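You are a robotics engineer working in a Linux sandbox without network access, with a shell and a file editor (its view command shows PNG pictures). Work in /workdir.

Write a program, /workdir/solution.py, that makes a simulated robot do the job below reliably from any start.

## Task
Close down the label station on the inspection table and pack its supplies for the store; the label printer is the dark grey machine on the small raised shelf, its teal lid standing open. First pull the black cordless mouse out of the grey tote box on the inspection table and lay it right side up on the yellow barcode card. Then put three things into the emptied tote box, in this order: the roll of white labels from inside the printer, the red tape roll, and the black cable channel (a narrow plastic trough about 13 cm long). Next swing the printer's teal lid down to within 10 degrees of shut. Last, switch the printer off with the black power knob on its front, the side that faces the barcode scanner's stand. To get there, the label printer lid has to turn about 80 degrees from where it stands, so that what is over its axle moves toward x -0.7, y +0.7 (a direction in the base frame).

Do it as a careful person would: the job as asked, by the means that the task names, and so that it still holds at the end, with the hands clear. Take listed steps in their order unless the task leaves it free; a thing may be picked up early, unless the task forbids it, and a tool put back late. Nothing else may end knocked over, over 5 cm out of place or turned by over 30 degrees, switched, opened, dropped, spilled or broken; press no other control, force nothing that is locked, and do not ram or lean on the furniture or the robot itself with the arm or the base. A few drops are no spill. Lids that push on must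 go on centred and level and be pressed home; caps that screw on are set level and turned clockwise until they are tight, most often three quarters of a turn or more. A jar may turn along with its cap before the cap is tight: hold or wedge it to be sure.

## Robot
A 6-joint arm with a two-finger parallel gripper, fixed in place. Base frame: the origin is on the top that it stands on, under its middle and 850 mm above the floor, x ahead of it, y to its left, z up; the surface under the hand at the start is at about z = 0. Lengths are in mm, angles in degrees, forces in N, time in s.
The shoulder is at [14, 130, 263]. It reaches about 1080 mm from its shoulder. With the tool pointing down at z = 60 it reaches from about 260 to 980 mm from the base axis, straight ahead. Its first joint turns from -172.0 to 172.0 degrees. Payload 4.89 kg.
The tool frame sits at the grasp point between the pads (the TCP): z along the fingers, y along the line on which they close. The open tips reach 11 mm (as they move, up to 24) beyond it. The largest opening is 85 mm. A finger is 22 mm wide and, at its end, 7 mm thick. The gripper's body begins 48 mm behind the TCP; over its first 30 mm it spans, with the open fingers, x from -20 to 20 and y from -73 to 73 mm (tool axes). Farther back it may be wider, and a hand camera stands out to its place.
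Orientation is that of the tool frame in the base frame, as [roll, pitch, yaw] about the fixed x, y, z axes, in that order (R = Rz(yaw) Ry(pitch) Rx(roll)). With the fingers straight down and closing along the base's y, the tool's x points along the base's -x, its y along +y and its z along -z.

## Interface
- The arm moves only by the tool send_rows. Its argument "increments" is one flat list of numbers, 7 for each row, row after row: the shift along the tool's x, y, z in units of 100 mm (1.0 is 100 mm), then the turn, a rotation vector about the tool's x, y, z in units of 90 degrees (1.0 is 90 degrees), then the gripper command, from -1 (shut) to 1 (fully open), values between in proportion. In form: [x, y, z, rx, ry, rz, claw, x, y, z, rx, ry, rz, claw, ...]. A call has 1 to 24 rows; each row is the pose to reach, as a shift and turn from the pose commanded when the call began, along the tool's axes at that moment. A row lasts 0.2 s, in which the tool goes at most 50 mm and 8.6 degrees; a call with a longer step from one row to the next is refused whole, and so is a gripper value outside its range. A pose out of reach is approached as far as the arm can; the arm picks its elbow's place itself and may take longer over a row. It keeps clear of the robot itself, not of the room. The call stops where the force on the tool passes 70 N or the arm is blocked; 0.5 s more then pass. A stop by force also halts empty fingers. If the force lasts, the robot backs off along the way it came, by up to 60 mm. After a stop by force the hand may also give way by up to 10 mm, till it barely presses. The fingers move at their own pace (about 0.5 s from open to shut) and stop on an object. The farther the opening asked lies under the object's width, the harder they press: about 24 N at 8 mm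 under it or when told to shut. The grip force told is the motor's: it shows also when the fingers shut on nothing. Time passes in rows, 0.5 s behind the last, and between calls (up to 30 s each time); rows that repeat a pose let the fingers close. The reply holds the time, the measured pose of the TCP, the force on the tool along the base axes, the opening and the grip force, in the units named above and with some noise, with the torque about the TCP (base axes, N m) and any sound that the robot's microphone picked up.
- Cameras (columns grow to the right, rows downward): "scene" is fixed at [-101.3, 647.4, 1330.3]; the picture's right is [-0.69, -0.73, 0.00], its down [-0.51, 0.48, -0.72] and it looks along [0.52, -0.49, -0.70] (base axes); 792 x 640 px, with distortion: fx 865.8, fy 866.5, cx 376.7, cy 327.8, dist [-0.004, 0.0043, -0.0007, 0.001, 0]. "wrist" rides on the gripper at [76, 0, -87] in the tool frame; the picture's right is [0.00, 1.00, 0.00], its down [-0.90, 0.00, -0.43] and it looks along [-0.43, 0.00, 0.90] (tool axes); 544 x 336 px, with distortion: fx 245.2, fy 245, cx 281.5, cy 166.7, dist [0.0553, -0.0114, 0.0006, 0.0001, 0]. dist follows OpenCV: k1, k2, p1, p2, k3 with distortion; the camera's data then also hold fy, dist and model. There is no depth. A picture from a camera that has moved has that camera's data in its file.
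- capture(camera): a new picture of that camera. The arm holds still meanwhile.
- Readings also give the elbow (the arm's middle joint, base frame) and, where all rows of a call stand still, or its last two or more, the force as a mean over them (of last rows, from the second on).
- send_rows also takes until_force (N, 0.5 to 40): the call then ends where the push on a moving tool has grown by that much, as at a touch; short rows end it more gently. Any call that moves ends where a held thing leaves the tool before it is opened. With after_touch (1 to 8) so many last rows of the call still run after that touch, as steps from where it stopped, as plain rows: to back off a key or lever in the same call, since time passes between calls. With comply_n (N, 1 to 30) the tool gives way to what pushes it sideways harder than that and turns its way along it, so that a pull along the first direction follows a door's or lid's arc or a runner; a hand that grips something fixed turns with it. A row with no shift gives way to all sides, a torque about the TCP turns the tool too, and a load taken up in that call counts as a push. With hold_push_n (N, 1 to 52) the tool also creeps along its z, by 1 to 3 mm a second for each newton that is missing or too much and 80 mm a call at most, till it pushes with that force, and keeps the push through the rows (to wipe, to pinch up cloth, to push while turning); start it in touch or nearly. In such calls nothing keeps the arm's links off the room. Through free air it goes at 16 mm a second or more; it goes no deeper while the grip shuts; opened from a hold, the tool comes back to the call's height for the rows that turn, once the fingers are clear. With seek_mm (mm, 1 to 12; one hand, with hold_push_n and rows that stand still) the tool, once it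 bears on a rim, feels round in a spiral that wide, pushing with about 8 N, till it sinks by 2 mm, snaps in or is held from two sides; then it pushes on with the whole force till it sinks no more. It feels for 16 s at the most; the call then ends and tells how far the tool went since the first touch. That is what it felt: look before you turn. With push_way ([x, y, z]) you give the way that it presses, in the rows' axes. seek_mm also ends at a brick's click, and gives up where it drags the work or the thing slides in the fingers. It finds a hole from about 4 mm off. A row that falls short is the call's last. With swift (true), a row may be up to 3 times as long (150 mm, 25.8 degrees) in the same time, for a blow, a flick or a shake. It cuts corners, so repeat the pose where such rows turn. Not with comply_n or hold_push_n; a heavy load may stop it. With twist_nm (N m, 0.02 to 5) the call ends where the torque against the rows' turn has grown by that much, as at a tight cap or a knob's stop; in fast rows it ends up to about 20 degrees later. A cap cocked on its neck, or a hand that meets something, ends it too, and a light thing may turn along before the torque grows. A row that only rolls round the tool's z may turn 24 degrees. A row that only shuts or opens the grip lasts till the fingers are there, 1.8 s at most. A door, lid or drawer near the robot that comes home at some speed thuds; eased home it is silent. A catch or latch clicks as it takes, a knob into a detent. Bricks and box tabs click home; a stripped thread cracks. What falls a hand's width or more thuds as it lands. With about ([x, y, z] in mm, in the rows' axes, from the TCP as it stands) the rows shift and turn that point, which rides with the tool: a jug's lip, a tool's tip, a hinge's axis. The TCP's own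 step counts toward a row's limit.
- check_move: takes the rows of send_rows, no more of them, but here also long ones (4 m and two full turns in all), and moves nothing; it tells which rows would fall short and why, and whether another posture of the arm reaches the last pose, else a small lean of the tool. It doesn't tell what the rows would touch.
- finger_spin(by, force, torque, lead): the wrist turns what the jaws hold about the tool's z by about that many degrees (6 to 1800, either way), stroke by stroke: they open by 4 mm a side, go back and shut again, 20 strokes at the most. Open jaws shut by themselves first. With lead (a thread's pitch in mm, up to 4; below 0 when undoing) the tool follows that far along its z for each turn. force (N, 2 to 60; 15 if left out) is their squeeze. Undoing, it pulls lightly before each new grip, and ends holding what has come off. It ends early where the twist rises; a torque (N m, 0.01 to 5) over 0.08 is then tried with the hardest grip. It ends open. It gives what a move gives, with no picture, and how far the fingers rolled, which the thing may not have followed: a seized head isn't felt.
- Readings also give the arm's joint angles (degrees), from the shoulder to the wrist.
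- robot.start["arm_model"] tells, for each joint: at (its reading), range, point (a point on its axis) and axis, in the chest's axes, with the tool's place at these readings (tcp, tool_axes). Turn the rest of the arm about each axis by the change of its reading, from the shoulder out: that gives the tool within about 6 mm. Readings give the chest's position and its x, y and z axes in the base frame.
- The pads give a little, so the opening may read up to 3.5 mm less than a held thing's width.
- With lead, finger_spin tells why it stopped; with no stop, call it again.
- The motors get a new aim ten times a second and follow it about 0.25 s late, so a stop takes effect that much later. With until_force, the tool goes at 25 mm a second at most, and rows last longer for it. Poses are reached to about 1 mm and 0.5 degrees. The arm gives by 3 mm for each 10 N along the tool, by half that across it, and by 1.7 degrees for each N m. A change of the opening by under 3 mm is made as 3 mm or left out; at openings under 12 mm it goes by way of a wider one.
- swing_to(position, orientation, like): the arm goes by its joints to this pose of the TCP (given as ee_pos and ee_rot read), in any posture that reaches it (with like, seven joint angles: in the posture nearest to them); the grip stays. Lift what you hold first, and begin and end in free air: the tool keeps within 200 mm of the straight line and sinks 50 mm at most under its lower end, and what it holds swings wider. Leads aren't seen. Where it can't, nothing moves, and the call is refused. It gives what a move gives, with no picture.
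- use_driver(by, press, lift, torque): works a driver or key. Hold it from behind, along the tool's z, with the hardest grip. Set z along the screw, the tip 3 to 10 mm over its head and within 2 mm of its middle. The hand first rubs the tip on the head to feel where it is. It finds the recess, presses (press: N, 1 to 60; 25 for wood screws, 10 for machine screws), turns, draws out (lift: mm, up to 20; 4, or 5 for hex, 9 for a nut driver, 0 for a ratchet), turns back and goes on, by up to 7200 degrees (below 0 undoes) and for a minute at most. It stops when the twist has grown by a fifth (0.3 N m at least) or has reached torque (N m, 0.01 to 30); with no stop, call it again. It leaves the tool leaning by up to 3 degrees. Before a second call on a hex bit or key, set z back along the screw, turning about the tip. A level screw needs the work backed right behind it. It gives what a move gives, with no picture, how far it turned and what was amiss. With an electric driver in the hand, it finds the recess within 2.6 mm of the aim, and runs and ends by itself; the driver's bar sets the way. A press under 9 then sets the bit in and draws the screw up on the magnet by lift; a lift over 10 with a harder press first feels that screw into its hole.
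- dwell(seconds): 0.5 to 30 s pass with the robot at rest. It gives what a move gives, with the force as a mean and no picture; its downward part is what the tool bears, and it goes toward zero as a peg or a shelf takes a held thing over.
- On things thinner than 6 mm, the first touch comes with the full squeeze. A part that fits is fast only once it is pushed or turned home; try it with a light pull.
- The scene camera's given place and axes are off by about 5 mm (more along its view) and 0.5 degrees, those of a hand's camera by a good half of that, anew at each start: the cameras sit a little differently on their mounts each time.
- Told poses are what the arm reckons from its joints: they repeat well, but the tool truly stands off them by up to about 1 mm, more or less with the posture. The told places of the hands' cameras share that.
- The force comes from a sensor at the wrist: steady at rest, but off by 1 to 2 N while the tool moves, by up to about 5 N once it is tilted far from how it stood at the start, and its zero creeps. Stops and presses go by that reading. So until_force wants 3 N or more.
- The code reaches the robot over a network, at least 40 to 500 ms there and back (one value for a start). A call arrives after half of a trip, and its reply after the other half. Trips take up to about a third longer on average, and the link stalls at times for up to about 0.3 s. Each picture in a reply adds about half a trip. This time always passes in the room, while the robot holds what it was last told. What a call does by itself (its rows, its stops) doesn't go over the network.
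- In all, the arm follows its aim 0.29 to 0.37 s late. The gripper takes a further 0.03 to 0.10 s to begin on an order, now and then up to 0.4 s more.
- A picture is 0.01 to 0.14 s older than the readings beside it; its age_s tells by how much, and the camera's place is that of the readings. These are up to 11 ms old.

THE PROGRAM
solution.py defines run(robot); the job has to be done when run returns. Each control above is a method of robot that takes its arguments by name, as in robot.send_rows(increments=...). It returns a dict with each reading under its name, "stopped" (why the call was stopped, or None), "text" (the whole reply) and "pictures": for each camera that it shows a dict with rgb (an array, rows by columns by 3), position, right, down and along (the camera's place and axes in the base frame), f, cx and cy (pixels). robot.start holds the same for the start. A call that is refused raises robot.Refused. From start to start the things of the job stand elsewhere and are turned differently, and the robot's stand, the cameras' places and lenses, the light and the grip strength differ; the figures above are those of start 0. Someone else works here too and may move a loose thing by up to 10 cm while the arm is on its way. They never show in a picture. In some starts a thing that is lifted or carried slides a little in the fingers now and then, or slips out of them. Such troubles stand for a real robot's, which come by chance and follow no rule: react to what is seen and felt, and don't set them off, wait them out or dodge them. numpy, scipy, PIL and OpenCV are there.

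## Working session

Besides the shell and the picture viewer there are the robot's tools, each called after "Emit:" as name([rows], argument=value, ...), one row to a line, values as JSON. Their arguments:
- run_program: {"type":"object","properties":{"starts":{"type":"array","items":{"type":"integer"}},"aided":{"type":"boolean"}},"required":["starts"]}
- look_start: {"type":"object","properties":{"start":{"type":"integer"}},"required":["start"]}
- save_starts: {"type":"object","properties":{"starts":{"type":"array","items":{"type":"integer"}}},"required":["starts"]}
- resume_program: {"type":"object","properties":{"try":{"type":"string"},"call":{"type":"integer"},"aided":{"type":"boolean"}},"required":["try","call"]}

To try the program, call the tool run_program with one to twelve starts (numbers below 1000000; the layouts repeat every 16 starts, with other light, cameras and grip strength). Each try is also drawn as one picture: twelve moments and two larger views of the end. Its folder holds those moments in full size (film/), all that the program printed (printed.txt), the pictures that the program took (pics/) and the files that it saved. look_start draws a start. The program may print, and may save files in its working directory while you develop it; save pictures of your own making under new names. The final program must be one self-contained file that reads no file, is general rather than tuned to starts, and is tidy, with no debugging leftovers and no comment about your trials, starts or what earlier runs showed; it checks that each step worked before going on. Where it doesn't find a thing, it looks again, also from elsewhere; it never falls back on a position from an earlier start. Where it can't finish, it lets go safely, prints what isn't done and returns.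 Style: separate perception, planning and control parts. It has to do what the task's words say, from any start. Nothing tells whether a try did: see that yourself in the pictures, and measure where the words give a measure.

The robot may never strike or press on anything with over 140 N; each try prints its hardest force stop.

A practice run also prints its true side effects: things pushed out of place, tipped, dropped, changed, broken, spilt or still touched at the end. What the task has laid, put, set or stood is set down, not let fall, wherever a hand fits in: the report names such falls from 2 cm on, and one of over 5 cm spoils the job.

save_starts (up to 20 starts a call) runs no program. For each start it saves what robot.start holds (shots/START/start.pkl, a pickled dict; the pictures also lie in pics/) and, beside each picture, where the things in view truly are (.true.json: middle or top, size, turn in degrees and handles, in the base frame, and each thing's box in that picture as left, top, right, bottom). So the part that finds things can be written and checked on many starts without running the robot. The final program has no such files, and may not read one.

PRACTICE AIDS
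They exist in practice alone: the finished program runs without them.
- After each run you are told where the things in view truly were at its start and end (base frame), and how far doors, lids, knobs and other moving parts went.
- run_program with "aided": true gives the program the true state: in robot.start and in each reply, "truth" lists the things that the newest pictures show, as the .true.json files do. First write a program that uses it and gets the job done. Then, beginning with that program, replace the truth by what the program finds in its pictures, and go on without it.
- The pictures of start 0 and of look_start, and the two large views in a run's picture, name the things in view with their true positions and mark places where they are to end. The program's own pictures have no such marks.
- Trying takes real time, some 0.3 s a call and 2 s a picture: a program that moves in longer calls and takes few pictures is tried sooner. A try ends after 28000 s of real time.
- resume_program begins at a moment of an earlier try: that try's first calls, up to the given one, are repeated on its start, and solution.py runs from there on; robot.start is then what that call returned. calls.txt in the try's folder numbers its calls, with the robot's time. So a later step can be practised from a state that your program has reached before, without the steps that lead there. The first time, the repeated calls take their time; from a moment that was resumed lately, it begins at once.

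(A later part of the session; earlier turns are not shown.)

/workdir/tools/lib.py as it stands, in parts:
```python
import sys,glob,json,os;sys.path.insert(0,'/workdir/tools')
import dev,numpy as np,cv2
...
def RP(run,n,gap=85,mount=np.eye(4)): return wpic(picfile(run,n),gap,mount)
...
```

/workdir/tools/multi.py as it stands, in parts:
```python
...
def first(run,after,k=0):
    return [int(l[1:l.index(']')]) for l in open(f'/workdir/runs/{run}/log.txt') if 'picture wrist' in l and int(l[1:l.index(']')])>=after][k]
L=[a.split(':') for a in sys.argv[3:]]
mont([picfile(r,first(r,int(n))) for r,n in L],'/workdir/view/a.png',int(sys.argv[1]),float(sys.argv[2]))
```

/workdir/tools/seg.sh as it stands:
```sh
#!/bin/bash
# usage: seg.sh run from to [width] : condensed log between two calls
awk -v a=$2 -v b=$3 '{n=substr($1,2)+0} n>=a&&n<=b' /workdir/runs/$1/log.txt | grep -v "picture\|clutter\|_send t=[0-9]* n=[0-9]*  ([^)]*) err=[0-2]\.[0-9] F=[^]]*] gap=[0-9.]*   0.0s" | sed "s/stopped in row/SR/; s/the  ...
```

Emit:
run_program(starts=[128,129,130,131,132,133,134,135,136,137,138,139])

```text
start 128: the program ran to its end; ended at 360 s after 129 calls; force stops 0; side effects: none; picture: runs/024_start128/film.png
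truly, at the start (base frame, mm): cordless mouse middle [516.0, 21.0, 21.0], turned 135.0 degrees; route card middle [456.0, -289.0, 0.0], turned -36.0 degrees; label roll middle [902.0, 39.0, 324.0], turned -135.0 degrees; order 4107 tote box top [516.0, 21.0, 4.0], turned 135.0 degrees; tape roll middle [600.0, -198.0, 10.0], turned 146.0 degrees; cable channel middle [912.0, -146.0, 12.0], turned -59.0 degrees; label printer lid middle [927.0, 13.0, 493.0], turned to 85.0 degrees (shut 0.0, open 85.0); label printer power switch middle [738.0, 104.0, 240.0], turned to 90.0 degrees (shut 0.0, open 90.0)
truly, at the end (base frame, mm): cordless mouse middle [455.0, -289.0, 18.0], turned 54.0 degrees; route card middle [456.0, -289.0, 0.0], turned -36.0 degrees; label roll middle [576.0, -39.0, 43.0], turned -135.0 degrees; order 4107 tote box top [516.0, 21.0, 4.0], turned 135.0 degrees; tape roll middle [449.0, 74.0, 14.0], turned 146.0 degrees; cable channel middle [502.0, 23.0, 16.0], turned -135.0 degrees; label printer lid middle [885.0, 56.0, 362.0], turned to -0.0 degrees (shut 0.0, open 85.0); label printer power switch middle [738.0, 104.0, 240.0], turned to 0.1 degrees (shut 0.0, open 90.0); label printer print button middle [727.0, 86.0, 315.0], slid to -0.0 (shut 0.0, open 5.0); tote box middle [516.0, 21.0, 50.0], turned 135.0 degrees; grey holder clamp middle [409.0, -123.0, 41.0], turned to 0.0 degrees (shut 0.0, open 90.0); scanner cord middle [500.0, 427.0, 10.0]; harness connector middle [284.0, -16.0, 11.0], turned 62.0 degrees
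truly, parts that move: label printer lid turns from 0 (shut) to 85 (open) degrees: 85 at the start, -0 to 85 on the way, -0 at the end; label printer power switch turns from 0 (shut) to 90 (open) degrees: 90 at the start, -0 to 90 on the way, 0.1 at the end; label printer print button slides from 0 (shut) to 5 (open) mm: -0 at the start, -0 to -0 on the way, -0 at the end; grey holder clamp turns from 0 (shut) to 90 (open) degrees: 0 at the start, 0 to 0 on the way, 0 at the end; blue holder clamp turns from 0 (shut) to 90 (open) degrees: 0 at the start, 0 to 0 on the way, 0 at the end; scanner trigger slides from 0 (shut) to 5 (open) mm: -0 at the start, -0 to -0 on the way, -0 at the end
The label station is closed down.
[] calls 129 wall 976 cpu 33

start 129: the program ran to its end; ended at 403 s after 140 calls; force stops 0; side effects: none; picture: runs/024_start129/film.png
truly, at the start (base frame, mm): cordless mouse middle [300.0, 330.0, 21.0], turned 180.0 degrees; route card middle [404.0, 6.0, 0.0], turned -108.0 degrees; label roll middle [560.0, 615.0, 324.0], turned -90.0 degrees; order 4107 tote box top [300.0, 330.0, 4.0], turned 180.0 degrees; tape roll middle [596.0, 212.0, 10.0], turned -55.0 degrees; cable channel middle [674.0, 374.0, 12.0], turned 119.0 degrees; label printer lid middle [597.0, 615.0, 493.0], turned to 85.0 degrees (shut 0.0, open 85.0); label printer power switch middle [398.0, 545.0, 240.0], turned to 90.0 degrees (shut 0.0, open 90.0)
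truly, at the end (base frame, mm): cordless mouse middle [404.0, 6.0, 18.0], turned 162.0 degrees; route card middle [404.0, 6.0, 0.0], turned -108.0 degrees; label roll middle [383.0, 330.0, 44.0], turned -90.0 degrees; order 4107 tote box top [300.0, 330.0, 4.0], turned 180.0 degrees; tape roll middle [216.0, 320.0, 14.0], turned -55.0 degrees; cable channel middle [222.0, 327.0, 35.0], turned -105.0 degrees; label printer lid middle [537.0, 615.0, 362.0], turned to -0.0 degrees (shut 0.0, open 85.0); label printer power switch middle [398.0, 545.0, 240.0], turned to 0.0 degrees (shut 0.0, open 90.0); barcode scanner middle [108.0, 664.0, 194.0], turned -125.0 degrees; tote box middle [300.0, 330.0, 50.0], turned 180.0 degrees; grey holder clamp middle [326.0, 152.0, 41.0], turned to 0.0 degrees (shut 0.0, open 90.0); scanner cord middle [2.0, 606.0, 10.0]; harness connector middle [162.0, 140.0, 11.0], turned 107.0 degrees
truly, parts that move: label printer lid turns from 0 (shut) to 85 (open) degrees: 85 at the start, -0 to 85 on the way, -0 at the end; label printer power switch turns from 0 (shut) to 90 (open) degrees: 90 at the start, -0 to 90 on the way, 0 at the end; label printer print button slides from 0 (shut) to 5 (open) mm: -0 at the start, -0 to -0 on the way, -0 at the end; grey holder clamp turns from 0 (shut) to 90 (open) degrees: 0 at the start, 0 to 0 on the way, 0 at the end; blue holder clamp turns from 0 (shut) to 90 (open) degrees: 0 at the start, 0 to 0 on the way, 0 at the end; scanner trigger slides from 0 (shut) to 5 (open) mm: -0 at the start, -0 to -0 on the way, -0 at the end
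The label station is closed down.
[] calls 140 wall 1107 cpu 39

start 130: the program ran to its end; ended at 244 s after 85 calls; force stops 0; side effects: mouse tipped; picture: runs/024_start130/film.png
truly, at the start (base frame, mm): cordless mouse middle [330.0, -250.0, 21.0], turned 90.0 degrees; route card middle [94.0, -495.0, 0.0], turned 52.0 degrees; label roll middle [615.0, -510.0, 324.0], turned -180.0 degrees; order 4107 tote box top [330.0, -250.0, 4.0], turned 90.0 degrees; tape roll middle [372.0, -472.0, 10.0], turned -94.0 degrees; cable channel middle [373.0, -653.0, 12.0], turned 93.0 degrees; label printer lid middle [615.0, -546.0, 493.0], turned to 85.0 degrees (shut 0.0, open 85.0); label printer power switch middle [545.0, -348.0, 240.0], turned to 90.0 degrees (shut 0.0, open 90.0); barcode scanner middle [664.0, -58.0, 194.0], turned 145.0 degrees; label printer print button middle [525.0, -353.0, 315.0], slid to -0.0 (shut 0.0, open 5.0)
truly, at the end (base frame, mm): cordless mouse middle [378.0, -307.0, 58.0], turned 139.0 degrees; route card middle [94.0, -495.0, 0.0], turned 52.0 degrees; label roll middle [615.0, -510.0, 324.0], turned -180.0 degrees; order 4107 tote box top [330.0, -251.0, 4.0], turned 90.0 degrees; tape roll middle [372.0, -472.0, 10.0], turned -94.0 degrees; cable channel middle [373.0, -653.0, 12.0], turned 93.0 degrees; label printer lid middle [615.0, -546.0, 493.0], turned to 85.0 degrees (shut 0.0, open 85.0); label printer power switch middle [545.0, -348.0, 240.0], turned to 90.0 degrees (shut 0.0, open 90.0); label printer print button middle [525.0, -353.0, 315.0], slid to -0.0 (shut 0.0, open 5.0); tote box middle [330.0, -251.0, 50.0], turned 90.0 degrees; grey holder clamp middle [152.0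, -276.0, 41.0], turned to 0.0 degrees (shut 0.0, open 90.0); barcode scanner middle [664.0, -58.0, 194.0], turned 145.0 degrees; harness connector middle [140.0, -112.0, 11.0], turned 17.0 degrees
truly, parts that move: label printer lid turns from 0 (shut) to 85 (open) degrees: 85 at the start, 85 to 85 on the way, 85 at the end; label printer power switch turns from 0 (shut) to 90 (open) degrees: 90 at the start, 90 to 90 on the way, 90 at the end; label printer print button slides from 0 (shut) to 5 (open) mm: -0 at the start, -0 to -0 on the way, -0 at the end; grey holder clamp turns from 0 (shut) to 90 (open) degrees: 0 at the start, 0 to 0 on the way, 0 at the end; blue holder clamp turns from 0 (shut) to 90 (open) degrees: 0 at the start, 0 to 0 on the way, 0 at the end
slip mouse
slip mouse
slip mouse
Stopped, as the mouse was not found. Not done: lay the mouse on the card; put the label roll into the tote; put the red tape into the tote; put the cable channel into the tote; shut the printer's lid; switch the printer off.
[] calls 85 wall 656 cpu 33

start 131: the program ran to its end; ended at 361 s after 128 calls; force stops 0; side effects: none; picture: runs/024_start131/film.png
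truly, at the start (base frame, mm): cordless mouse middle [516.0, 21.0, 21.0], turned 135.0 degrees; route card middle [549.0, -290.0, 0.0], turned -112.0 degrees; label roll middle [902.0, 39.0, 324.0], turned -135.0 degrees; order 4107 tote box top [516.0, 21.0, 4.0], turned 135.0 degrees; tape roll middle [728.0, -86.0, 10.0], turned -43.0 degrees; cable channel middle [838.0, -260.0, 12.0], turned 153.0 degrees; label printer lid middle [927.0, 13.0, 493.0], turned to 85.0 degrees (shut 0.0, open 85.0); label printer power switch middle [738.0, 104.0, 240.0], turned to 90.0 degrees (shut 0.0, open 90.0)
truly, at the end (base frame, mm): cordless mouse middle [549.0, -290.0, 18.0], turned 158.0 degrees; route card middle [549.0, -290.0, 0.0], turned -112.0 degrees; label roll middle [576.0, -40.0, 43.0], turned -135.0 degrees; order 4107 tote box top [516.0, 21.0, 4.0], turned 135.0 degrees; tape roll middle [462.0, 88.0, 14.0], turned -13.0 degrees; cable channel middle [522.0, 29.0, 16.0], turned -105.0 degrees; label printer lid middle [885.0, 56.0, 362.0], turned to -0.0 degrees (shut 0.0, open 85.0); label printer power switch middle [738.0, 104.0, 240.0], turned to 0.2 degrees (shut 0.0, open 90.0); label printer print button middle [727.0, 86.0, 315.0], slid to -0.0 (shut 0.0, open 5.0); tote box middle [516.0, 21.0, 50.0], turned 135.0 degrees; barcode scanner middle [617.0, 394.0, 194.0], turned -170.0 degrees; grey holder clamp middle [409.0, -123.0, 41.0], turned to 0.0 degrees (shut 0.0, open 90.0); harness connector middle [284.0, -16.0, 11.0], turned 62.0 degrees
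truly, parts that move: label printer lid turns from 0 (shut) to 85 (open) degrees: 85 at the start, -0 to 85 on the way, -0 at the end; label printer power switch turns from 0 (shut) to 90 (open) degrees: 90 at the start, 0.2 to 90 on the way, 0.2 at the end; label printer print button slides from 0 (shut) to 5 (open) mm: -0 at the start, -0 to -0 on the way, -0 at the end; grey holder clamp turns from 0 (shut) to 90 (open) degrees: 0 at the start, 0 to 0 on the way, 0 at the end; blue holder clamp turns from 0 (shut) to 90 (open) degrees: 0 at the start, 0 to 0 on the way, 0 at the end; scanner trigger slides from 0 (shut) to 5 (open) mm: -0 at the start, -0 to -0 on the way, -0 at the end
The label station is closed down.
[] calls 128 wall 936 cpu 33

start 132: the program ran to its end; ended at 624 s after 215 calls; force stops 0; side effects: none; picture: runs/024_start132/film.png
truly, at the start (base frame, mm): cordless mouse middle [445.0, -50.0, 21.0], turned 135.0 degrees; route card middle [520.0, -351.0, 0.0], turned 24.0 degrees; label roll middle [831.0, -32.0, 324.0], turned -135.0 degrees; order 4107 tote box top [445.0, -50.0, 4.0], turned 135.0 degrees; tape roll middle [395.0, -274.0, 10.0], turned -102.0 degrees; cable channel middle [760.0, -325.0, 12.0], turned -36.0 degrees; label printer lid middle [856.0, -57.0, 493.0], turned to 85.0 degrees (shut 0.0, open 85.0); label printer power switch middle [667.0, 33.0, 240.0], turned to 90.0 degrees (shut 0.0, open 90.0)
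truly, at the end (base frame, mm): cordless mouse middle [519.0, -349.0, 18.0], turned 114.0 degrees; route card middle [520.0, -351.0, 0.0], turned 24.0 degrees; label roll middle [504.0, -110.0, 44.0], turned -135.0 degrees; order 4107 tote box top [446.0, -50.0, 4.0], turned 135.0 degrees; tape roll middle [392.0, 18.0, 14.0], turned -71.0 degrees; cable channel middle [438.0, -55.0, 16.0], turned -165.0 degrees; label printer lid middle [814.0, -15.0, 362.0], turned to -0.0 degrees (shut 0.0, open 85.0); label printer power switch middle [667.0, 33.0, 240.0], turned to 0.0 degrees (shut 0.0, open 90.0); label printer print button middle [656.0, 16.0, 315.0], slid to -0.0 (shut 0.0, open 5.0); barcode scanner middle [546.0, 323.0, 194.0], turned -170.0 degrees; tote box middle [446.0, -50.0, 50.0], turned 135.0 degrees; grey holder clamp middle [338.0, -194.0, 41.0], turned to 0.0 degrees (shut 0.0, open 90.0); scanner cord middle [430.0, 356.0, 10.0]; harness connector middle [214.0, -86.0, 11.0], turned 62.0 degrees
truly, parts that move: label printer lid turns from 0 (shut) to 85 (open) degrees: 85 at the start, -0 to 85 on the way, -0 at the end; label printer power switch turns from 0 (shut) to 90 (open) degrees: 90 at the start, 0 to 90 on the way, 0 at the end; label printer print button slides from 0 (shut) to 5 (open) mm: -0 at the start, -0 to -0 on the way, -0 at the end; grey holder clamp turns from 0 (shut) to 90 (open) degrees: 0 at the start, 0 to 0 on the way, 0 at the end; blue holder clamp turns from 0 (shut) to 90 (open) degrees: 0 at the start, 0 to 0 on the way, 0 at the end; scanner trigger slides from 0 (shut) to 5 (open) mm: -0 at the start, -0 to -0 on the way, -0 at the end
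slip mouse
slip mouse
slip label roll
The label station is closed down.
[] calls 215 wall 1583 cpu 83

start 133: the program ran to its end; ended at 447 s after 156 calls; force stops 0; side effects: none; picture: runs/024_start133/film.png
truly, at the start (base frame, mm): cordless mouse middle [445.0, 21.0, 21.0], turned 135.0 degrees; route card middle [264.0, -301.0, 0.0], turned -35.0 degrees; label roll middle [831.0, 39.0, 324.0], turned -135.0 degrees; order 4107 tote box top [445.0, 21.0, 4.0], turned 135.0 degrees; tape roll middle [816.0, -191.0, 10.0], turned 170.0 degrees; cable channel middle [899.0, -379.0, 12.0], turned -61.0 degrees; label printer lid middle [856.0, 13.0, 493.0], turned to 85.0 degrees (shut 0.0, open 85.0); label printer power switch middle [667.0, 104.0, 240.0], turned to 90.0 degrees (shut 0.0, open 90.0)
truly, at the end (base frame, mm): cordless mouse middle [268.0, -302.0, 18.0], turned 55.0 degrees; route card middle [264.0, -301.0, 0.0], turned -35.0 degrees; label roll middle [506.0, -36.0, 44.0], turned -135.0 degrees; order 4107 tote box top [445.0, 21.0, 4.0], turned 135.0 degrees; tape roll middle [394.0, 87.0, 14.0], turned -129.0 degrees; cable channel middle [435.0, 22.0, 16.0], turned -164.0 degrees; label printer lid middle [814.0, 56.0, 362.0], turned to -0.0 degrees (shut 0.0, open 85.0); label printer power switch middle [667.0, 104.0, 240.0], turned to 0.0 degrees (shut 0.0, open 90.0); label printer print button middle [656.0, 86.0, 315.0], slid to -0.0 (shut 0.0, open 5.0); tote box middle [445.0, 21.0, 50.0], turned 135.0 degrees; barcode scanner middle [546.0, 394.0, 194.0], turned -170.0 degrees; grey holder clamp middle [338.0, -123.0, 41.0], turned to 0.0 degrees (shut 0.0, open 90.0); harness connector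 middle [214.0, -16.0, 11.0], turned 62.0 degrees
truly, parts that move: label printer lid turns from 0 (shut) to 85 (open) degrees: 85 at the start, -0 to 85 on the way, -0 at the end; label printer power switch turns from 0 (shut) to 90 (open) degrees: 90 at the start, 0 to 90 on the way, 0 at the end; label printer print button slides from 0 (shut) to 5 (open) mm: -0 at the start, -0 to -0 on the way, -0 at the end; grey holder clamp turns from 0 (shut) to 90 (open) degrees: 0 at the start, 0 to 0 on the way, 0 at the end; blue holder clamp turns from 0 (shut) to 90 (open) degrees: 0 at the start, 0 to 0 on the way, 0 at the end; scanner trigger slides from 0 (shut) to 5 (open) mm: -0 at the start, -0 to -0 on the way, -0 at the end
slip mouse
The label station is closed down.
[] calls 156 wall 1183 cpu 54

start 134: the program ran to its end; ended at 378 s after 133 calls; force stops 0; side effects: none; picture: runs/024_start134/film.png
truly, at the start (base frame, mm): cordless mouse middle [445.0, -50.0, 21.0], turned 135.0 degrees; route card middle [358.0, -287.0, 0.0], turned -136.0 degrees; label roll middle [831.0, -32.0, 324.0], turned -135.0 degrees; order 4107 tote box top [445.0, -50.0, 4.0], turned 135.0 degrees; tape roll middle [676.0, -171.0, 10.0], turned -159.0 degrees; cable channel middle [902.0, -353.0, 12.0], turned 152.0 degrees; label printer lid middle [856.0, -57.0, 493.0], turned to 85.0 degrees (shut 0.0, open 85.0); label printer power switch middle [667.0, 33.0, 240.0], turned to 90.0 degrees (shut 0.0, open 90.0)
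truly, at the end (base frame, mm): cordless mouse middle [361.0, -290.0, 18.0], turned 134.0 degrees; route card middle [358.0, -287.0, 0.0], turned -136.0 degrees; label roll middle [508.0, -112.0, 44.0], turned -135.0 degrees; order 4107 tote box top [445.0, -50.0, 4.0], turned 135.0 degrees; tape roll middle [393.0, 17.0, 14.0], turned -129.0 degrees; cable channel middle [444.0, -35.0, 16.0], turned 45.0 degrees; label printer lid middle [814.0, -15.0, 362.0], turned to -0.0 degrees (shut 0.0, open 85.0); label printer power switch middle [667.0, 33.0, 240.0], turned to 0.1 degrees (shut 0.0, open 90.0); label printer print button middle [656.0, 16.0, 315.0], slid to -0.0 (shut 0.0, open 5.0); tote box middle [445.0, -50.0, 50.0], turned 135.0 degrees; barcode scanner middle [546.0, 323.0, 194.0], turned -170.0 degrees; grey holder clamp middle [338.0, -194.0, 41.0], turned to 0.0 degrees (shut 0.0, open 90.0); harness connector middle [214.0, -86.0, 11.0], turned 62.0 degrees
truly, parts that move: label printer lid turns from 0 (shut) to 85 (open) degrees: 85 at the start, -0 to 85 on the way, -0 at the end; label printer power switch turns from 0 (shut) to 90 (open) degrees: 90 at the start, 0 to 90 on the way, 0.1 at the end; label printer print button slides from 0 (shut) to 5 (open) mm: -0 at the start, -0 to -0 on the way, -0 at the end; grey holder clamp turns from 0 (shut) to 90 (open) degrees: 0 at the start, 0 to 0 on the way, 0 at the end; blue holder clamp turns from 0 (shut) to 90 (open) degrees: 0 at the start, 0 to 0 on the way, 0 at the end; scanner trigger slides from 0 (shut) to 5 (open) mm: -0 at the start, -0 to -0 on the way, -0 at the end
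The label station is closed down.
[] calls 133 wall 972 cpu 31

start 135: the program ran to its end; ended at 387 s after 133 calls; force stops 0; side effects: none; picture: runs/024_start135/film.png
truly, at the start (base frame, mm): cordless mouse middle [300.0, 380.0, 21.0], turned -180.0 degrees; route card middle [513.0, 123.0, 0.0], turned 30.0 degrees; label roll middle [560.0, 665.0, 324.0], turned -90.0 degrees; order 4107 tote box top [300.0, 380.0, 4.0], turned -180.0 degrees; tape roll middle [654.0, 314.0, 10.0], turned -75.0 degrees; cable channel middle [837.0, 467.0, 12.0], turned -87.0 degrees; label printer lid middle [596.0, 665.0, 493.0], turned to 85.0 degrees (shut 0.0, open 85.0); label printer power switch middle [398.0, 595.0, 240.0], turned to 90.0 degrees (shut 0.0, open 90.0)
truly, at the end (base frame, mm): cordless mouse middle [514.0, 123.0, 18.0], turned 120.0 degrees; route card middle [513.0, 123.0, 0.0], turned 30.0 degrees; label roll middle [386.0, 378.0, 44.0], turned -90.0 degrees; order 4107 tote box top [300.0, 380.0, 4.0], turned -180.0 degrees; tape roll middle [216.0, 390.0, 14.0], turned -15.0 degrees; cable channel middle [294.0, 370.0, 16.0], turned 60.0 degrees; label printer lid middle [536.0, 665.0, 362.0], turned to -0.0 degrees (shut 0.0, open 85.0); label printer power switch middle [398.0, 595.0, 240.0], turned to -0.0 degrees (shut 0.0, open 90.0); label printer print button middle [403.0, 575.0, 315.0], slid to -0.0 (shut 0.0, open 5.0); tote box middle [300.0, 380.0, 50.0], turned -180.0 degrees; barcode scanner middle [108.0, 714.0, 194.0], turned -125.0 degrees; grey holder clamp middle [326.0, 202.0, 41.0], turned to 0.0 degrees (shut 0.0, open 90.0); harness connector middle [162.0, 190.0, 11.0], turned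 107.0 degrees
truly, parts that move: label printer lid turns from 0 (shut) to 85 (open) degrees: 85 at the start, -0 to 85 on the way, -0 at the end; label printer power switch turns from 0 (shut) to 90 (open) degrees: 90 at the start, 0 to 90 on the way, -0 at the end; label printer print button slides from 0 (shut) to 5 (open) mm: -0 at the start, -0 to -0 on the way, -0 at the end; grey holder clamp turns from 0 (shut) to 90 (open) degrees: 0 at the start, 0 to 0 on the way, 0 at the end; blue holder clamp turns from 0 (shut) to 90 (open) degrees: 0 at the start, 0 to 0 on the way, 0 at the end; scanner trigger slides from 0 (shut) to 5 (open) mm: -0 at the start, -0 to -0 on the way, -0 at the end
The label station is closed down.
[] calls 133 wall 1041 cpu 39

start 136: the program ran to its end; ended at 412 s after 131 calls; force stops 0; side effects: none; picture: runs/024_start136/film.png
truly, at the start (base frame, mm): cordless mouse middle [445.0, 21.0, 21.0], turned 135.0 degrees; route card middle [347.0, -211.0, 0.0], turned -17.0 degrees; label roll middle [831.0, 39.0, 324.0], turned -135.0 degrees; order 4107 tote box top [445.0, 21.0, 4.0], turned 135.0 degrees; tape roll middle [728.0, -265.0, 10.0], turned 101.0 degrees; cable channel middle [826.0, -170.0, 12.0], turned 179.0 degrees; label printer lid middle [856.0, 13.0, 493.0], turned to 85.0 degrees (shut 0.0, open 85.0); label printer power switch middle [667.0, 104.0, 240.0], turned to 90.0 degrees (shut 0.0, open 90.0)
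truly, at the end (base frame, mm): cordless mouse middle [358.0, -221.0, 18.0], turned -77.0 degrees; route card middle [347.0, -211.0, 0.0], turned -17.0 degrees; label roll middle [504.0, -39.0, 43.0], turned -135.0 degrees; order 4107 tote box top [445.0, 21.0, 4.0], turned 135.0 degrees; tape roll middle [392.0, 88.0, 14.0], turned 101.0 degrees; cable channel middle [437.0, 14.0, 16.0], turned 15.0 degrees; label printer lid middle [814.0, 56.0, 362.0], turned to -0.0 degrees (shut 0.0, open 85.0); label printer power switch middle [667.0, 104.0, 240.0], turned to 0.0 degrees (shut 0.0, open 90.0); label printer print button middle [656.0, 86.0, 315.0], slid to -0.0 (shut 0.0, open 5.0); tote box middle [445.0, 21.0, 50.0], turned 135.0 degrees; barcode scanner middle [546.0, 394.0, 194.0], turned -170.0 degrees; grey holder clamp middle [338.0, -123.0, 41.0], turned to 0.0 degrees (shut 0.0, open 90.0); harness connector middle [214.0, -16.0, 11.0], turned 62.0 degrees
truly, parts that move: label printer lid turns from 0 (shut) to 85 (open) degrees: 85 at the start, -0 to 85 on the way, -0 at the end; label printer power switch turns from 0 (shut) to 90 (open) degrees: 90 at the start, -0 to 90 on the way, 0 at the end; label printer print button slides from 0 (shut) to 5 (open) mm: -0 at the start, -0 to -0 on the way, -0 at the end; grey holder clamp turns from 0 (shut) to 90 (open) degrees: 0 at the start, 0 to 0 on the way, 0 at the end; blue holder clamp turns from 0 (shut) to 90 (open) degrees: 0 at the start, 0 to 0 on the way, 0 at the end; scanner trigger slides from 0 (shut) to 5 (open) mm: -0 at the start, -0 to -0 on the way, -0 at the end
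The label station is closed down.
[] calls 131 wall 1062 cpu 40

start 137: the program ran to its end; ended at 300 s after 91 calls; force stops 0; side effects: none; picture: runs/024_start137/film.png
truly, at the start (base frame, mm): cordless mouse middle [330.0, -300.0, 21.0], turned 90.0 degrees; route card middle [101.0, -447.0, 0.0], turned 34.0 degrees; label roll middle [615.0, -560.0, 324.0], turned -180.0 degrees; order 4107 tote box top [330.0, -300.0, 4.0], turned 90.0 degrees; tape roll middle [222.0, -578.0, 10.0], turned 26.0 degrees; cable channel middle [286.0, -659.0, 12.0], turned -176.0 degrees; label printer lid middle [615.0, -596.0, 493.0], turned to 85.0 degrees (shut 0.0, open 85.0); label printer power switch middle [545.0, -398.0, 240.0], turned to 90.0 degrees (shut 0.0, open 90.0)
truly, at the end (base frame, mm): cordless mouse middle [116.0, -443.0, 18.0], turned 94.0 degrees; route card middle [101.0, -447.0, 0.0], turned 34.0 degrees; label roll middle [610.0, -551.0, 338.0], turned -180.0 degrees; order 4107 tote box top [330.0, -300.0, 4.0], turned 90.0 degrees; tape roll middle [222.0, -578.0, 10.0], turned 26.0 degrees; cable channel middle [286.0, -659.0, 12.0], turned -176.0 degrees; label printer lid middle [615.0, -596.0, 493.0], turned to 85.0 degrees (shut 0.0, open 85.0); label printer power switch middle [545.0, -398.0, 240.0], turned to 90.0 degrees (shut 0.0, open 90.0); label printer print button middle [525.0, -403.0, 315.0], slid to -0.0 (shut 0.0, open 5.0); tote box middle [330.0, -300.0, 50.0], turned 90.0 degrees; barcode scanner middle [665.0, -107.0, 194.0], turned 145.0 degrees; grey holder clamp middle [152.0, -326.0, 41.0], turned to 0.0 degrees (shut 0.0, open 90.0); harness connector middle [140.0, -162.0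, 11.0], turned 17.0 degrees
truly, parts that move: label printer lid turns from 0 (shut) to 85 (open) degrees: 85 at the start, 85 to 85 on the way, 85 at the end; label printer power switch turns from 0 (shut) to 90 (open) degrees: 90 at the start, 90 to 90 on the way, 90 at the end; label printer print button slides from 0 (shut) to 5 (open) mm: -0 at the start, -0 to -0 on the way, -0 at the end; grey holder clamp turns from 0 (shut) to 90 (open) degrees: 0 at the start, 0 to 0 on the way, 0 at the end; blue holder clamp turns from 0 (shut) to 90 (open) degrees: 0 at the start, 0 to 0 on the way, 0 at the end; scanner trigger slides from 0 (shut) to 5 (open) mm: -0 at the start, -0 to -0 on the way, -0 at the end
slip label roll
Stopped, as the label roll was not found. Not done: put the label roll into the tote; put the red tape into the tote; put the cable channel into the tote; shut the printer's lid; switch the printer off.
[] calls 91 wall 967 cpu 74

start 138: the program ran to its end; ended at 527 s after 183 calls; force stops 0; side effects: none; picture: runs/024_start138/film.png
truly, at the start (base frame, mm): cordless mouse middle [516.0, 21.0, 21.0], turned 135.0 degrees; route card middle [481.0, -279.0, 0.0], turned -3.0 degrees; label roll middle [902.0, 39.0, 324.0], turned -135.0 degrees; order 4107 tote box top [516.0, 21.0, 4.0], turned 135.0 degrees; tape roll middle [869.0, -243.0, 10.0], turned -38.0 degrees; cable channel middle [745.0, -258.0, 12.0], turned -139.0 degrees; label printer lid middle [927.0, 13.0, 493.0], turned to 85.0 degrees (shut 0.0, open 85.0); label printer power switch middle [738.0, 104.0, 240.0], turned to 90.0 degrees (shut 0.0, open 90.0)
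truly, at the end (base frame, mm): cordless mouse middle [481.0, -279.0, 18.0], turned 87.0 degrees; route card middle [481.0, -279.0, 0.0], turned -3.0 degrees; label roll middle [565.0, -28.0, 44.0], turned -135.0 degrees; order 4107 tote box top [516.0, 21.0, 4.0], turned 135.0 degrees; tape roll middle [463.0, 88.0, 14.0], turned 22.0 degrees; cable channel middle [502.0, 23.0, 16.0], turned 15.0 degrees; label printer lid middle [885.0, 56.0, 362.0], turned to -0.0 degrees (shut 0.0, open 85.0); label printer power switch middle [738.0, 104.0, 240.0], turned to 0.0 degrees (shut 0.0, open 90.0); label printer print button middle [727.0, 86.0, 315.0], slid to -0.0 (shut 0.0, open 5.0); tote box middle [516.0, 21.0, 50.0], turned 135.0 degrees; barcode scanner middle [617.0, 394.0, 194.0], turned -170.0 degrees; grey holder clamp middle [409.0, -123.0, 41.0], turned to 0.0 degrees (shut 0.0, open 90.0); harness connector middle [284.0, -16.0, 11.0], turned 62.0 degrees
truly, parts that move: label printer lid turns from 0 (shut) to 85 (open) degrees: 85 at the start, -0 to 85 on the way, -0 at the end; label printer power switch turns from 0 (shut) to 90 (open) degrees: 90 at the start, -0 to 90 on the way, 0 at the end; label printer print button slides from 0 (shut) to 5 (open) mm: -0 at the start, -0 to -0 on the way, -0 at the end; grey holder clamp turns from 0 (shut) to 90 (open) degrees: 0 at the start, 0 to 0 on the way, 0 at the end; blue holder clamp turns from 0 (shut) to 90 (open) degrees: 0 at the start, 0 to 0 on the way, 0 at the end; scanner trigger slides from 0 (shut) to 5 (open) mm: -0 at the start, -0 to -0 on the way, -0 at the end
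slip cable channel
slip cable channel
The label station is closed down.
[] calls 183 wall 1512 cpu 84

start 139: the program ran to its end; ended at 422 s after 146 calls; force stops 0; side effects: none; picture: runs/024_start139/film.png
truly, at the start (base frame, mm): cordless mouse middle [300.0, 380.0, 21.0], turned 180.0 degrees; route card middle [342.0, 111.0, 0.0], turned -9.0 degrees; label roll middle [560.0, 665.0, 324.0], turned -90.0 degrees; order 4107 tote box top [300.0, 380.0, 4.0], turned 180.0 degrees; tape roll middle [402.0, 193.0, 10.0], turned 4.0 degrees; cable channel middle [757.0, 398.0, 12.0], turned -106.0 degrees; label printer lid middle [597.0, 665.0, 493.0], turned to 85.0 degrees (shut 0.0, open 85.0); label printer power switch middle [398.0, 595.0, 240.0], turned to 90.0 degrees (shut 0.0, open 90.0)
truly, at the end (base frame, mm): cordless mouse middle [355.0, 94.0, 18.0], turned 81.0 degrees; route card middle [342.0, 111.0, 0.0], turned -9.0 degrees; label roll middle [385.0, 376.0, 43.0], turned -90.0 degrees; order 4107 tote box top [300.0, 380.0, 4.0], turned 180.0 degrees; tape roll middle [217.0, 371.0, 14.0], turned 70.0 degrees; cable channel middle [289.0, 391.0, 16.0], turned 90.0 degrees; label printer lid middle [537.0, 665.0, 362.0], turned to -0.0 degrees (shut 0.0, open 85.0); label printer power switch middle [398.0, 595.0, 240.0], turned to 0.0 degrees (shut 0.0, open 90.0); label printer print button middle [403.0, 575.0, 315.0], slid to -0.0 (shut 0.0, open 5.0); tote box middle [300.0, 380.0, 50.0], turned 180.0 degrees; barcode scanner middle [108.0, 714.0, 194.0], turned -125.0 degrees; grey holder clamp middle [326.0, 202.0, 41.0], turned to 0.0 degrees (shut 0.0, open 90.0); harness connector middle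 [162.0, 190.0, 11.0], turned 107.0 degrees
truly, parts that move: label printer lid turns from 0 (shut) to 85 (open) degrees: 85 at the start, -0 to 85 on the way, -0 at the end; label printer power switch turns from 0 (shut) to 90 (open) degrees: 90 at the start, -0 to 90 on the way, 0 at the end; label printer print button slides from 0 (shut) to 5 (open) mm: -0 at the start, -0 to -0 on the way, -0 at the end; grey holder clamp turns from 0 (shut) to 90 (open) degrees: 0 at the start, 0 to 0 on the way, 0 at the end; scanner trigger slides from 0 (shut) to 5 (open) mm: -0 at the start, -0 to -0 on the way, -0 at the end
slip label roll
The label station is closed down.
[] calls 146 wall 1082 cpu 59
```

View /workdir/runs/024_start130/film.png

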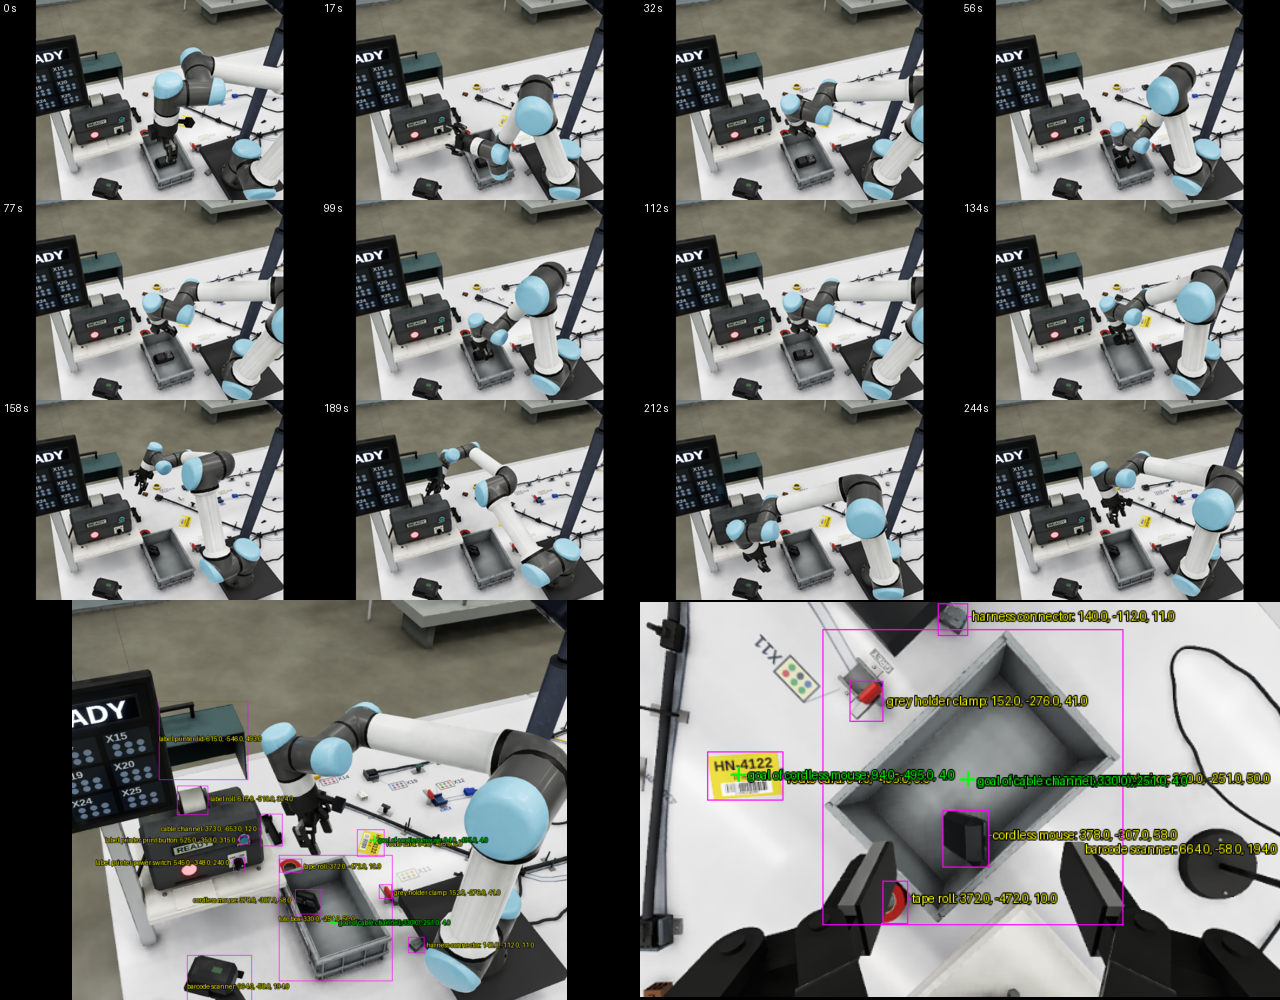

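```bash
cd /workdir && tools/seg.sh 024_start130 14 62 150 | grep -v "red tape\|cable channel"; grep -h SLIP runs/024*/log.txt
```

```text
[14] plan_pick mouse tilt 10 cost 2.4 (-259.4,-282.5,27.7|-90,t10) False
[16] still_there tote box True q=(0.87, (0.71), array([0.4, 0. ]))
[16] mouse (-259.6,-284.1,4.0|-90)1.00/1.0 (-259.6,-284.2,4.0|90)1.00/1.0 (-259.4,-235.0,4.0|90)0.60/0.8#1
[16] plan_pick mouse tilt 10 cost 1.9 (-259.6,-282.4,27.7|-90,t10) False
[18] t=56 n=24 {'uf': 8} (-259.7,-282.7,27.5|-90,t10) err=0.3  gap=82.1  
[20] t=61 n=8  (-260.1,-282.6,62.9|-89,t10) err=1.5  gap=0.0 SR 8: the held thing left the tool; the commanded pose is now t 
[21] SLIP mouse at (-260.0,-282.5,63.1|-89,t10)
[23] mouse (-233.4,-283.5,4.0|91)1.00/1.0 (-234.5,-242.2,4.0|90)0.68/0.8#1 (-232.2,-338.5,4.0|92)0.63/0.7
[25] tote box (-259.7,-284.2,0.0|0)0.87/0.9 (-259.7,-284.2,0.0|0)0.87/0.9 (-265.1,-286.7,0.0|176)0.73/0.9
[25] mouse (-233.7,-283.4,4.0|-89)1.00/1.0 (-233.7,-283.4,4.0|91)1.00/1.0 (-233.2,-338.4,4.0|90)0.63/0.7
[25] plan_pick mouse tilt 10 cost 2.8 (-233.7,-281.6,27.7|-89,t10) False
[26] plan_pick mouse tilt 10 cost 2.8 (-233.7,-281.6,27.7|-89,t10) False
[28] mouse (-233.7,-283.7,4.0|-89)1.00/1.0 (-233.7,-283.7,4.0|91)1.00/1.0 (-233.1,-334.0,4.0|91)0.49/0.8
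[28] plan_pick mouse tilt 10 cost 2.0 (-233.8,-282.0,27.7|-89,t10) False
[30] t=92 n=24 {'uf': 8} (-234.1,-281.6,27.2|-90,t10) err=0.7  gap=82.1  
[32] t=96 n=8  (-233.5,-281.1,63.1|-90,t10) err=1.9  gap=0.0 SR 8: the held thing left the tool; the commanded pose is now t 
[33] SLIP mouse at (-233.5,-281.1,63.1|-90,t10)
[35] mouse (-214.1,-288.5,4.0|84)1.00/1.0 (-219.9,-343.7,4.0|84)0.56/0.7 (-210.1,-247.5,4.0|83)0.49/0.9#1
[37] tote box (-259.6,-284.0,0.0|0)0.86/0.9 (-259.6,-284.0,0.0|0)0.86/0.9 (-270.2,-284.0,0.0|0)0.66/0.9
[37] mouse (-214.1,-288.4,4.0|84)1.00/1.0 (-214.1,-288.4,4.0|84)1.00/1.0 (-219.5,-343.0,4.0|84)0.57/0.7
[37] plan_pick mouse tilt 20 cost 7.8 (-215.0,-296.9,28.7|-96,t20) False
[38] plan_pick mouse tilt 20 cost 7.8 (-215.0,-296.9,28.7|-96,t20) False
[40] mouse (-214.3,-288.3,4.0|84)1.00/1.0 (-214.3,-288.3,4.0|84)1.00/1.0 (-219.9,-339.0,4.0|83)0.55/0.7
[40] plan_pick mouse tilt 20 cost 7.3 (-215.2,-296.8,28.7|-96,t20) False
[42] t=126 n=24 {'uf': 8} (-214.1,-296.5,28.7|-96,t20) err=1.1  gap=82.5  
[46] t=136 n=18  (-137.2,-389.3,187.9|-65,t26) err=176.5  gap=0.0 SR 7: the held thing left the tool; the commanded pose is now t 
[47] SLIP mouse at (-137.1,-389.3,187.9|-65,t26)
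[49] mouse (-232.4,-224.9,4.0|151)1.00/0.3 (-205.7,-239.0,4.0|152)0.63/0.3 (-206.0,-238.9,4.0|152)0.63/0.3
[51] mouse (-166.4,-240.5,4.0|26)0.55/0.7#1 (-193.5,-232.7,4.0|111)0.40/0.8 (-177.7,-235.5,4.0|83)0.29/0.8
[52] mouse (108.3,-211.2,0.0|3)0.53/0.4 (122.1,-211.4,0.0|6)0.41/0.4 (121.8,-211.4,0.0|6)0.41/0.4
[55] mouse (-127.8,-313.4,4.0|92)0.70/0.4 (-135.5,-262.1,4.0|106)0.80/0.3 (-125.8,-242.9,4.0|92)0.36/0.4
[57] mouse (-228.4,-229.0,4.0|155)0.68/0.7#1 (-190.8,-231.3,4.0|13)0.57/0.8#1 (-195.6,-196.9,4.0|158)0.62/0.5
[59] mouse (-210.6,-210.7,4.0|120)0.92/0.5 (-214.5,-213.1,4.0|128)0.86/0.6 (-190.4,-242.3,4.0|130)0.32/0.7
[61] mouse (-234.5,-234.9,4.0|163)0.58/1.0#1 (-203.1,-244.5,4.0|163)0.46/0.8#1 (-210.0,-200.4,4.0|166)0.42/0.6
[21] SLIP mouse at (-260.0,-282.5,63.1|-89,t10)
[33] SLIP mouse at (-233.5,-281.1,63.1|-90,t10)
[47] SLIP mouse at (-137.1,-389.3,187.9|-65,t26)
[22] SLIP mouse at (-262.0,-286.0,114.7|-90,t10)
[37] SLIP mouse at (-110.6,-348.7,197.9|92,t19)
[121] SLIP label roll at (-174.8,-287.9,208.8|1,t0)
[22] SLIP mouse at (-260.8,-282.3,162.6|-90,t10)
[45] SLIP label roll at (-200.4,-90.4,479.9|0,t67)
[110] SLIP cable channel at (-117.8,-299.3,177.3|71,t1)
[122] SLIP cable channel at (-131.6,-306.0,168.2|86,t0)
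[45] SLIP label roll at (-167.8,-269.7,439.6|2,t4)
```

```bash
cd /workdir && tools/seg.sh 024_start137 36 56 150 | grep -v "red tape\|cable channel"; grep "picture wrist" runs/024_start137/log.txt | sed -n 10,16p; ls runs | grep "start58"; python - <<'E'
import sys;sys.path.insert(0,'/workdir/tools')
from lib import *
def im(run,n,sc=1.5):
    p=RP(run,n);return cv2.resize((255*(p.rgb/255.)**.7).astype(np.uint8),None,fx=sc,fy=sc,interpolation=cv2.INTER_CUBIC)
import re
L=[int(l[1:l.index(']')]) for l in open('/workdir/runs/024_start137/log.txt') if 'picture wrist' in l]
print(L)
E
```

```text
[37] t=106 n=23 {'uf': 15} (-57.4,0.3,408.5|-1,t62) err=0.8  gap=82.3  
[38] search roll (-0.8,-0.4,285.5|0)0.42/1.0 (34.1,77.8,285.5|88)0.17/0.9 (11.9,-105.0,285.5|140)0.14/0.7
[38] find_roll_in_printer (-0.8,-0.4,285.5|0)
[38] way_to_roll ['(-43.4,-4.0,378.4|0,t46)', '(-21.4,-1.5,366.4|-0,t29)', '(-15.7,-1.3,352.3|2,t28)']
[39] t=113 n=24 {'uf': 10} (-17.0,-1.8,355.1|1,t28) err=0.5  gap=82.3  
[40] t=114 n=2 {'uf': 10} (-15.9,-0.9,351.8|2,t28) err=0.7  gap=82.3  
[43] t=125 n=24  (-85.1,-20.2,469.0|-0,t62) err=86.7  gap=0.0 SR 15: the held thing left the tool; the commanded pose is now  
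[45] SLIP label roll at (-200.4,-90.4,479.9|0,t67)
[48] t=144 n=23 {'uf': 15} (-58.4,-0.3,408.9|-1,t62) err=0.5  gap=82.3  
[49] search roll (34.2,82.4,285.5|76)0.18/0.9 (-13.9,-41.8,285.5|167)0.18/0.9 (53.4,55.5,285.5|90)0.13/1.0
[49] find_roll_in_printer None
[53] label roll (-152.2,-173.4,0.0|4)0.29/1.0#1 (-109.4,-167.9,0.0|-172)0.27/0.8#1 (-106.2,-161.4,0.0|18)0.26/0.8#1
[54] label roll (-297.7,-449.5,0.0|55)0.64/0.8#2 (-315.7,-468.6,0.0|1)0.52/0.8#2 (87.7,-427.3,0.0|131)0.44/0.8
[56] label roll (-166.9,-419.6,0.0|6)0.63/0.9#1 (-139.7,-504.3,0.0|1)0.55/1.0#2 (-148.9,-481.9,0.0|10)0.41/1.0#2
[32] picture wrist eye (-115.2,-502.9,331.1|-163,t4) 0.0s
[34] picture wrist eye (-259.9,-285.1,419.6|-143,t4) 0.0s
[38] picture wrist eye (-96.0,-8.4,518.5|-87,t36) 0.0s
[49] picture wrist eye (-96.9,-8.9,518.8|-87,t36) 0.0s
[53] picture wrist eye (-337.3,-226.9,265.9|-170,t48) 0.0s
[56] picture wrist eye (-298.3,-449.4,330.5|177,t4) 0.0s
[59] picture wrist eye (149.3,-230.2,330.0|-3,t4) 0.0s
020_start58
[2, 4, 7, 9, 12, 14, 17, 24, 26, 32, 34, 38, 49, 53, 56, 59, 61, 63, 65, 67, 69, 71, 73, 76, 78, 80, 82, 84, 87, 89, 91]
```

```bash
cd /workdir && grep "picture wrist" runs/020_start58/log.txt | sed -n 11,15p; grep "truly, at the end" -A0 runs/020_start58/*.txt | cut -c1-300; ls runs/020_start58; python - <<'E'
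import sys;sys.path.insert(0,'/workdir/tools')
from lib import *
def im(run,n,sc=1.5):
    p=RP(run,n);return cv2.resize((255*(p.rgb/255.)**.7).astype(np.uint8),None,fx=sc,fy=sc,interpolation=cv2.INTER_CUBIC)
L=[int(l[1:l.index(']')]) for l in open('/workdir/runs/020_start58/log.txt') if 'picture wrist eye (-9' in l];print(L)
a=np.vstack([np.hstack([im('024_start137',38),im('024_start137',49)]),np.hstack([im('020_start58',L[1]),im('024_start130',51)])])
cv2.imwrite('/workdir/view/a.png',a[...,::-1])
E
```

```text
[38] picture wrist eye (-99.4,-6.5,519.7|-86,t36) 0.0s
[48] picture wrist eye (-99.7,-6.4,519.9|-87,t36) 0.0s
[52] picture wrist eye (-336.7,-226.8,266.4|-167,t47) 0.0s
[57] picture wrist eye (149.0,-229.9,329.4|-48,t4) 0.0s
[60] picture wrist eye (-59.6,-499.4,329.4|92,t4) 0.0s
calls.txt
film
film.png
log.txt
pics
printed.txt
solution.py
[38, 48, 78]
```

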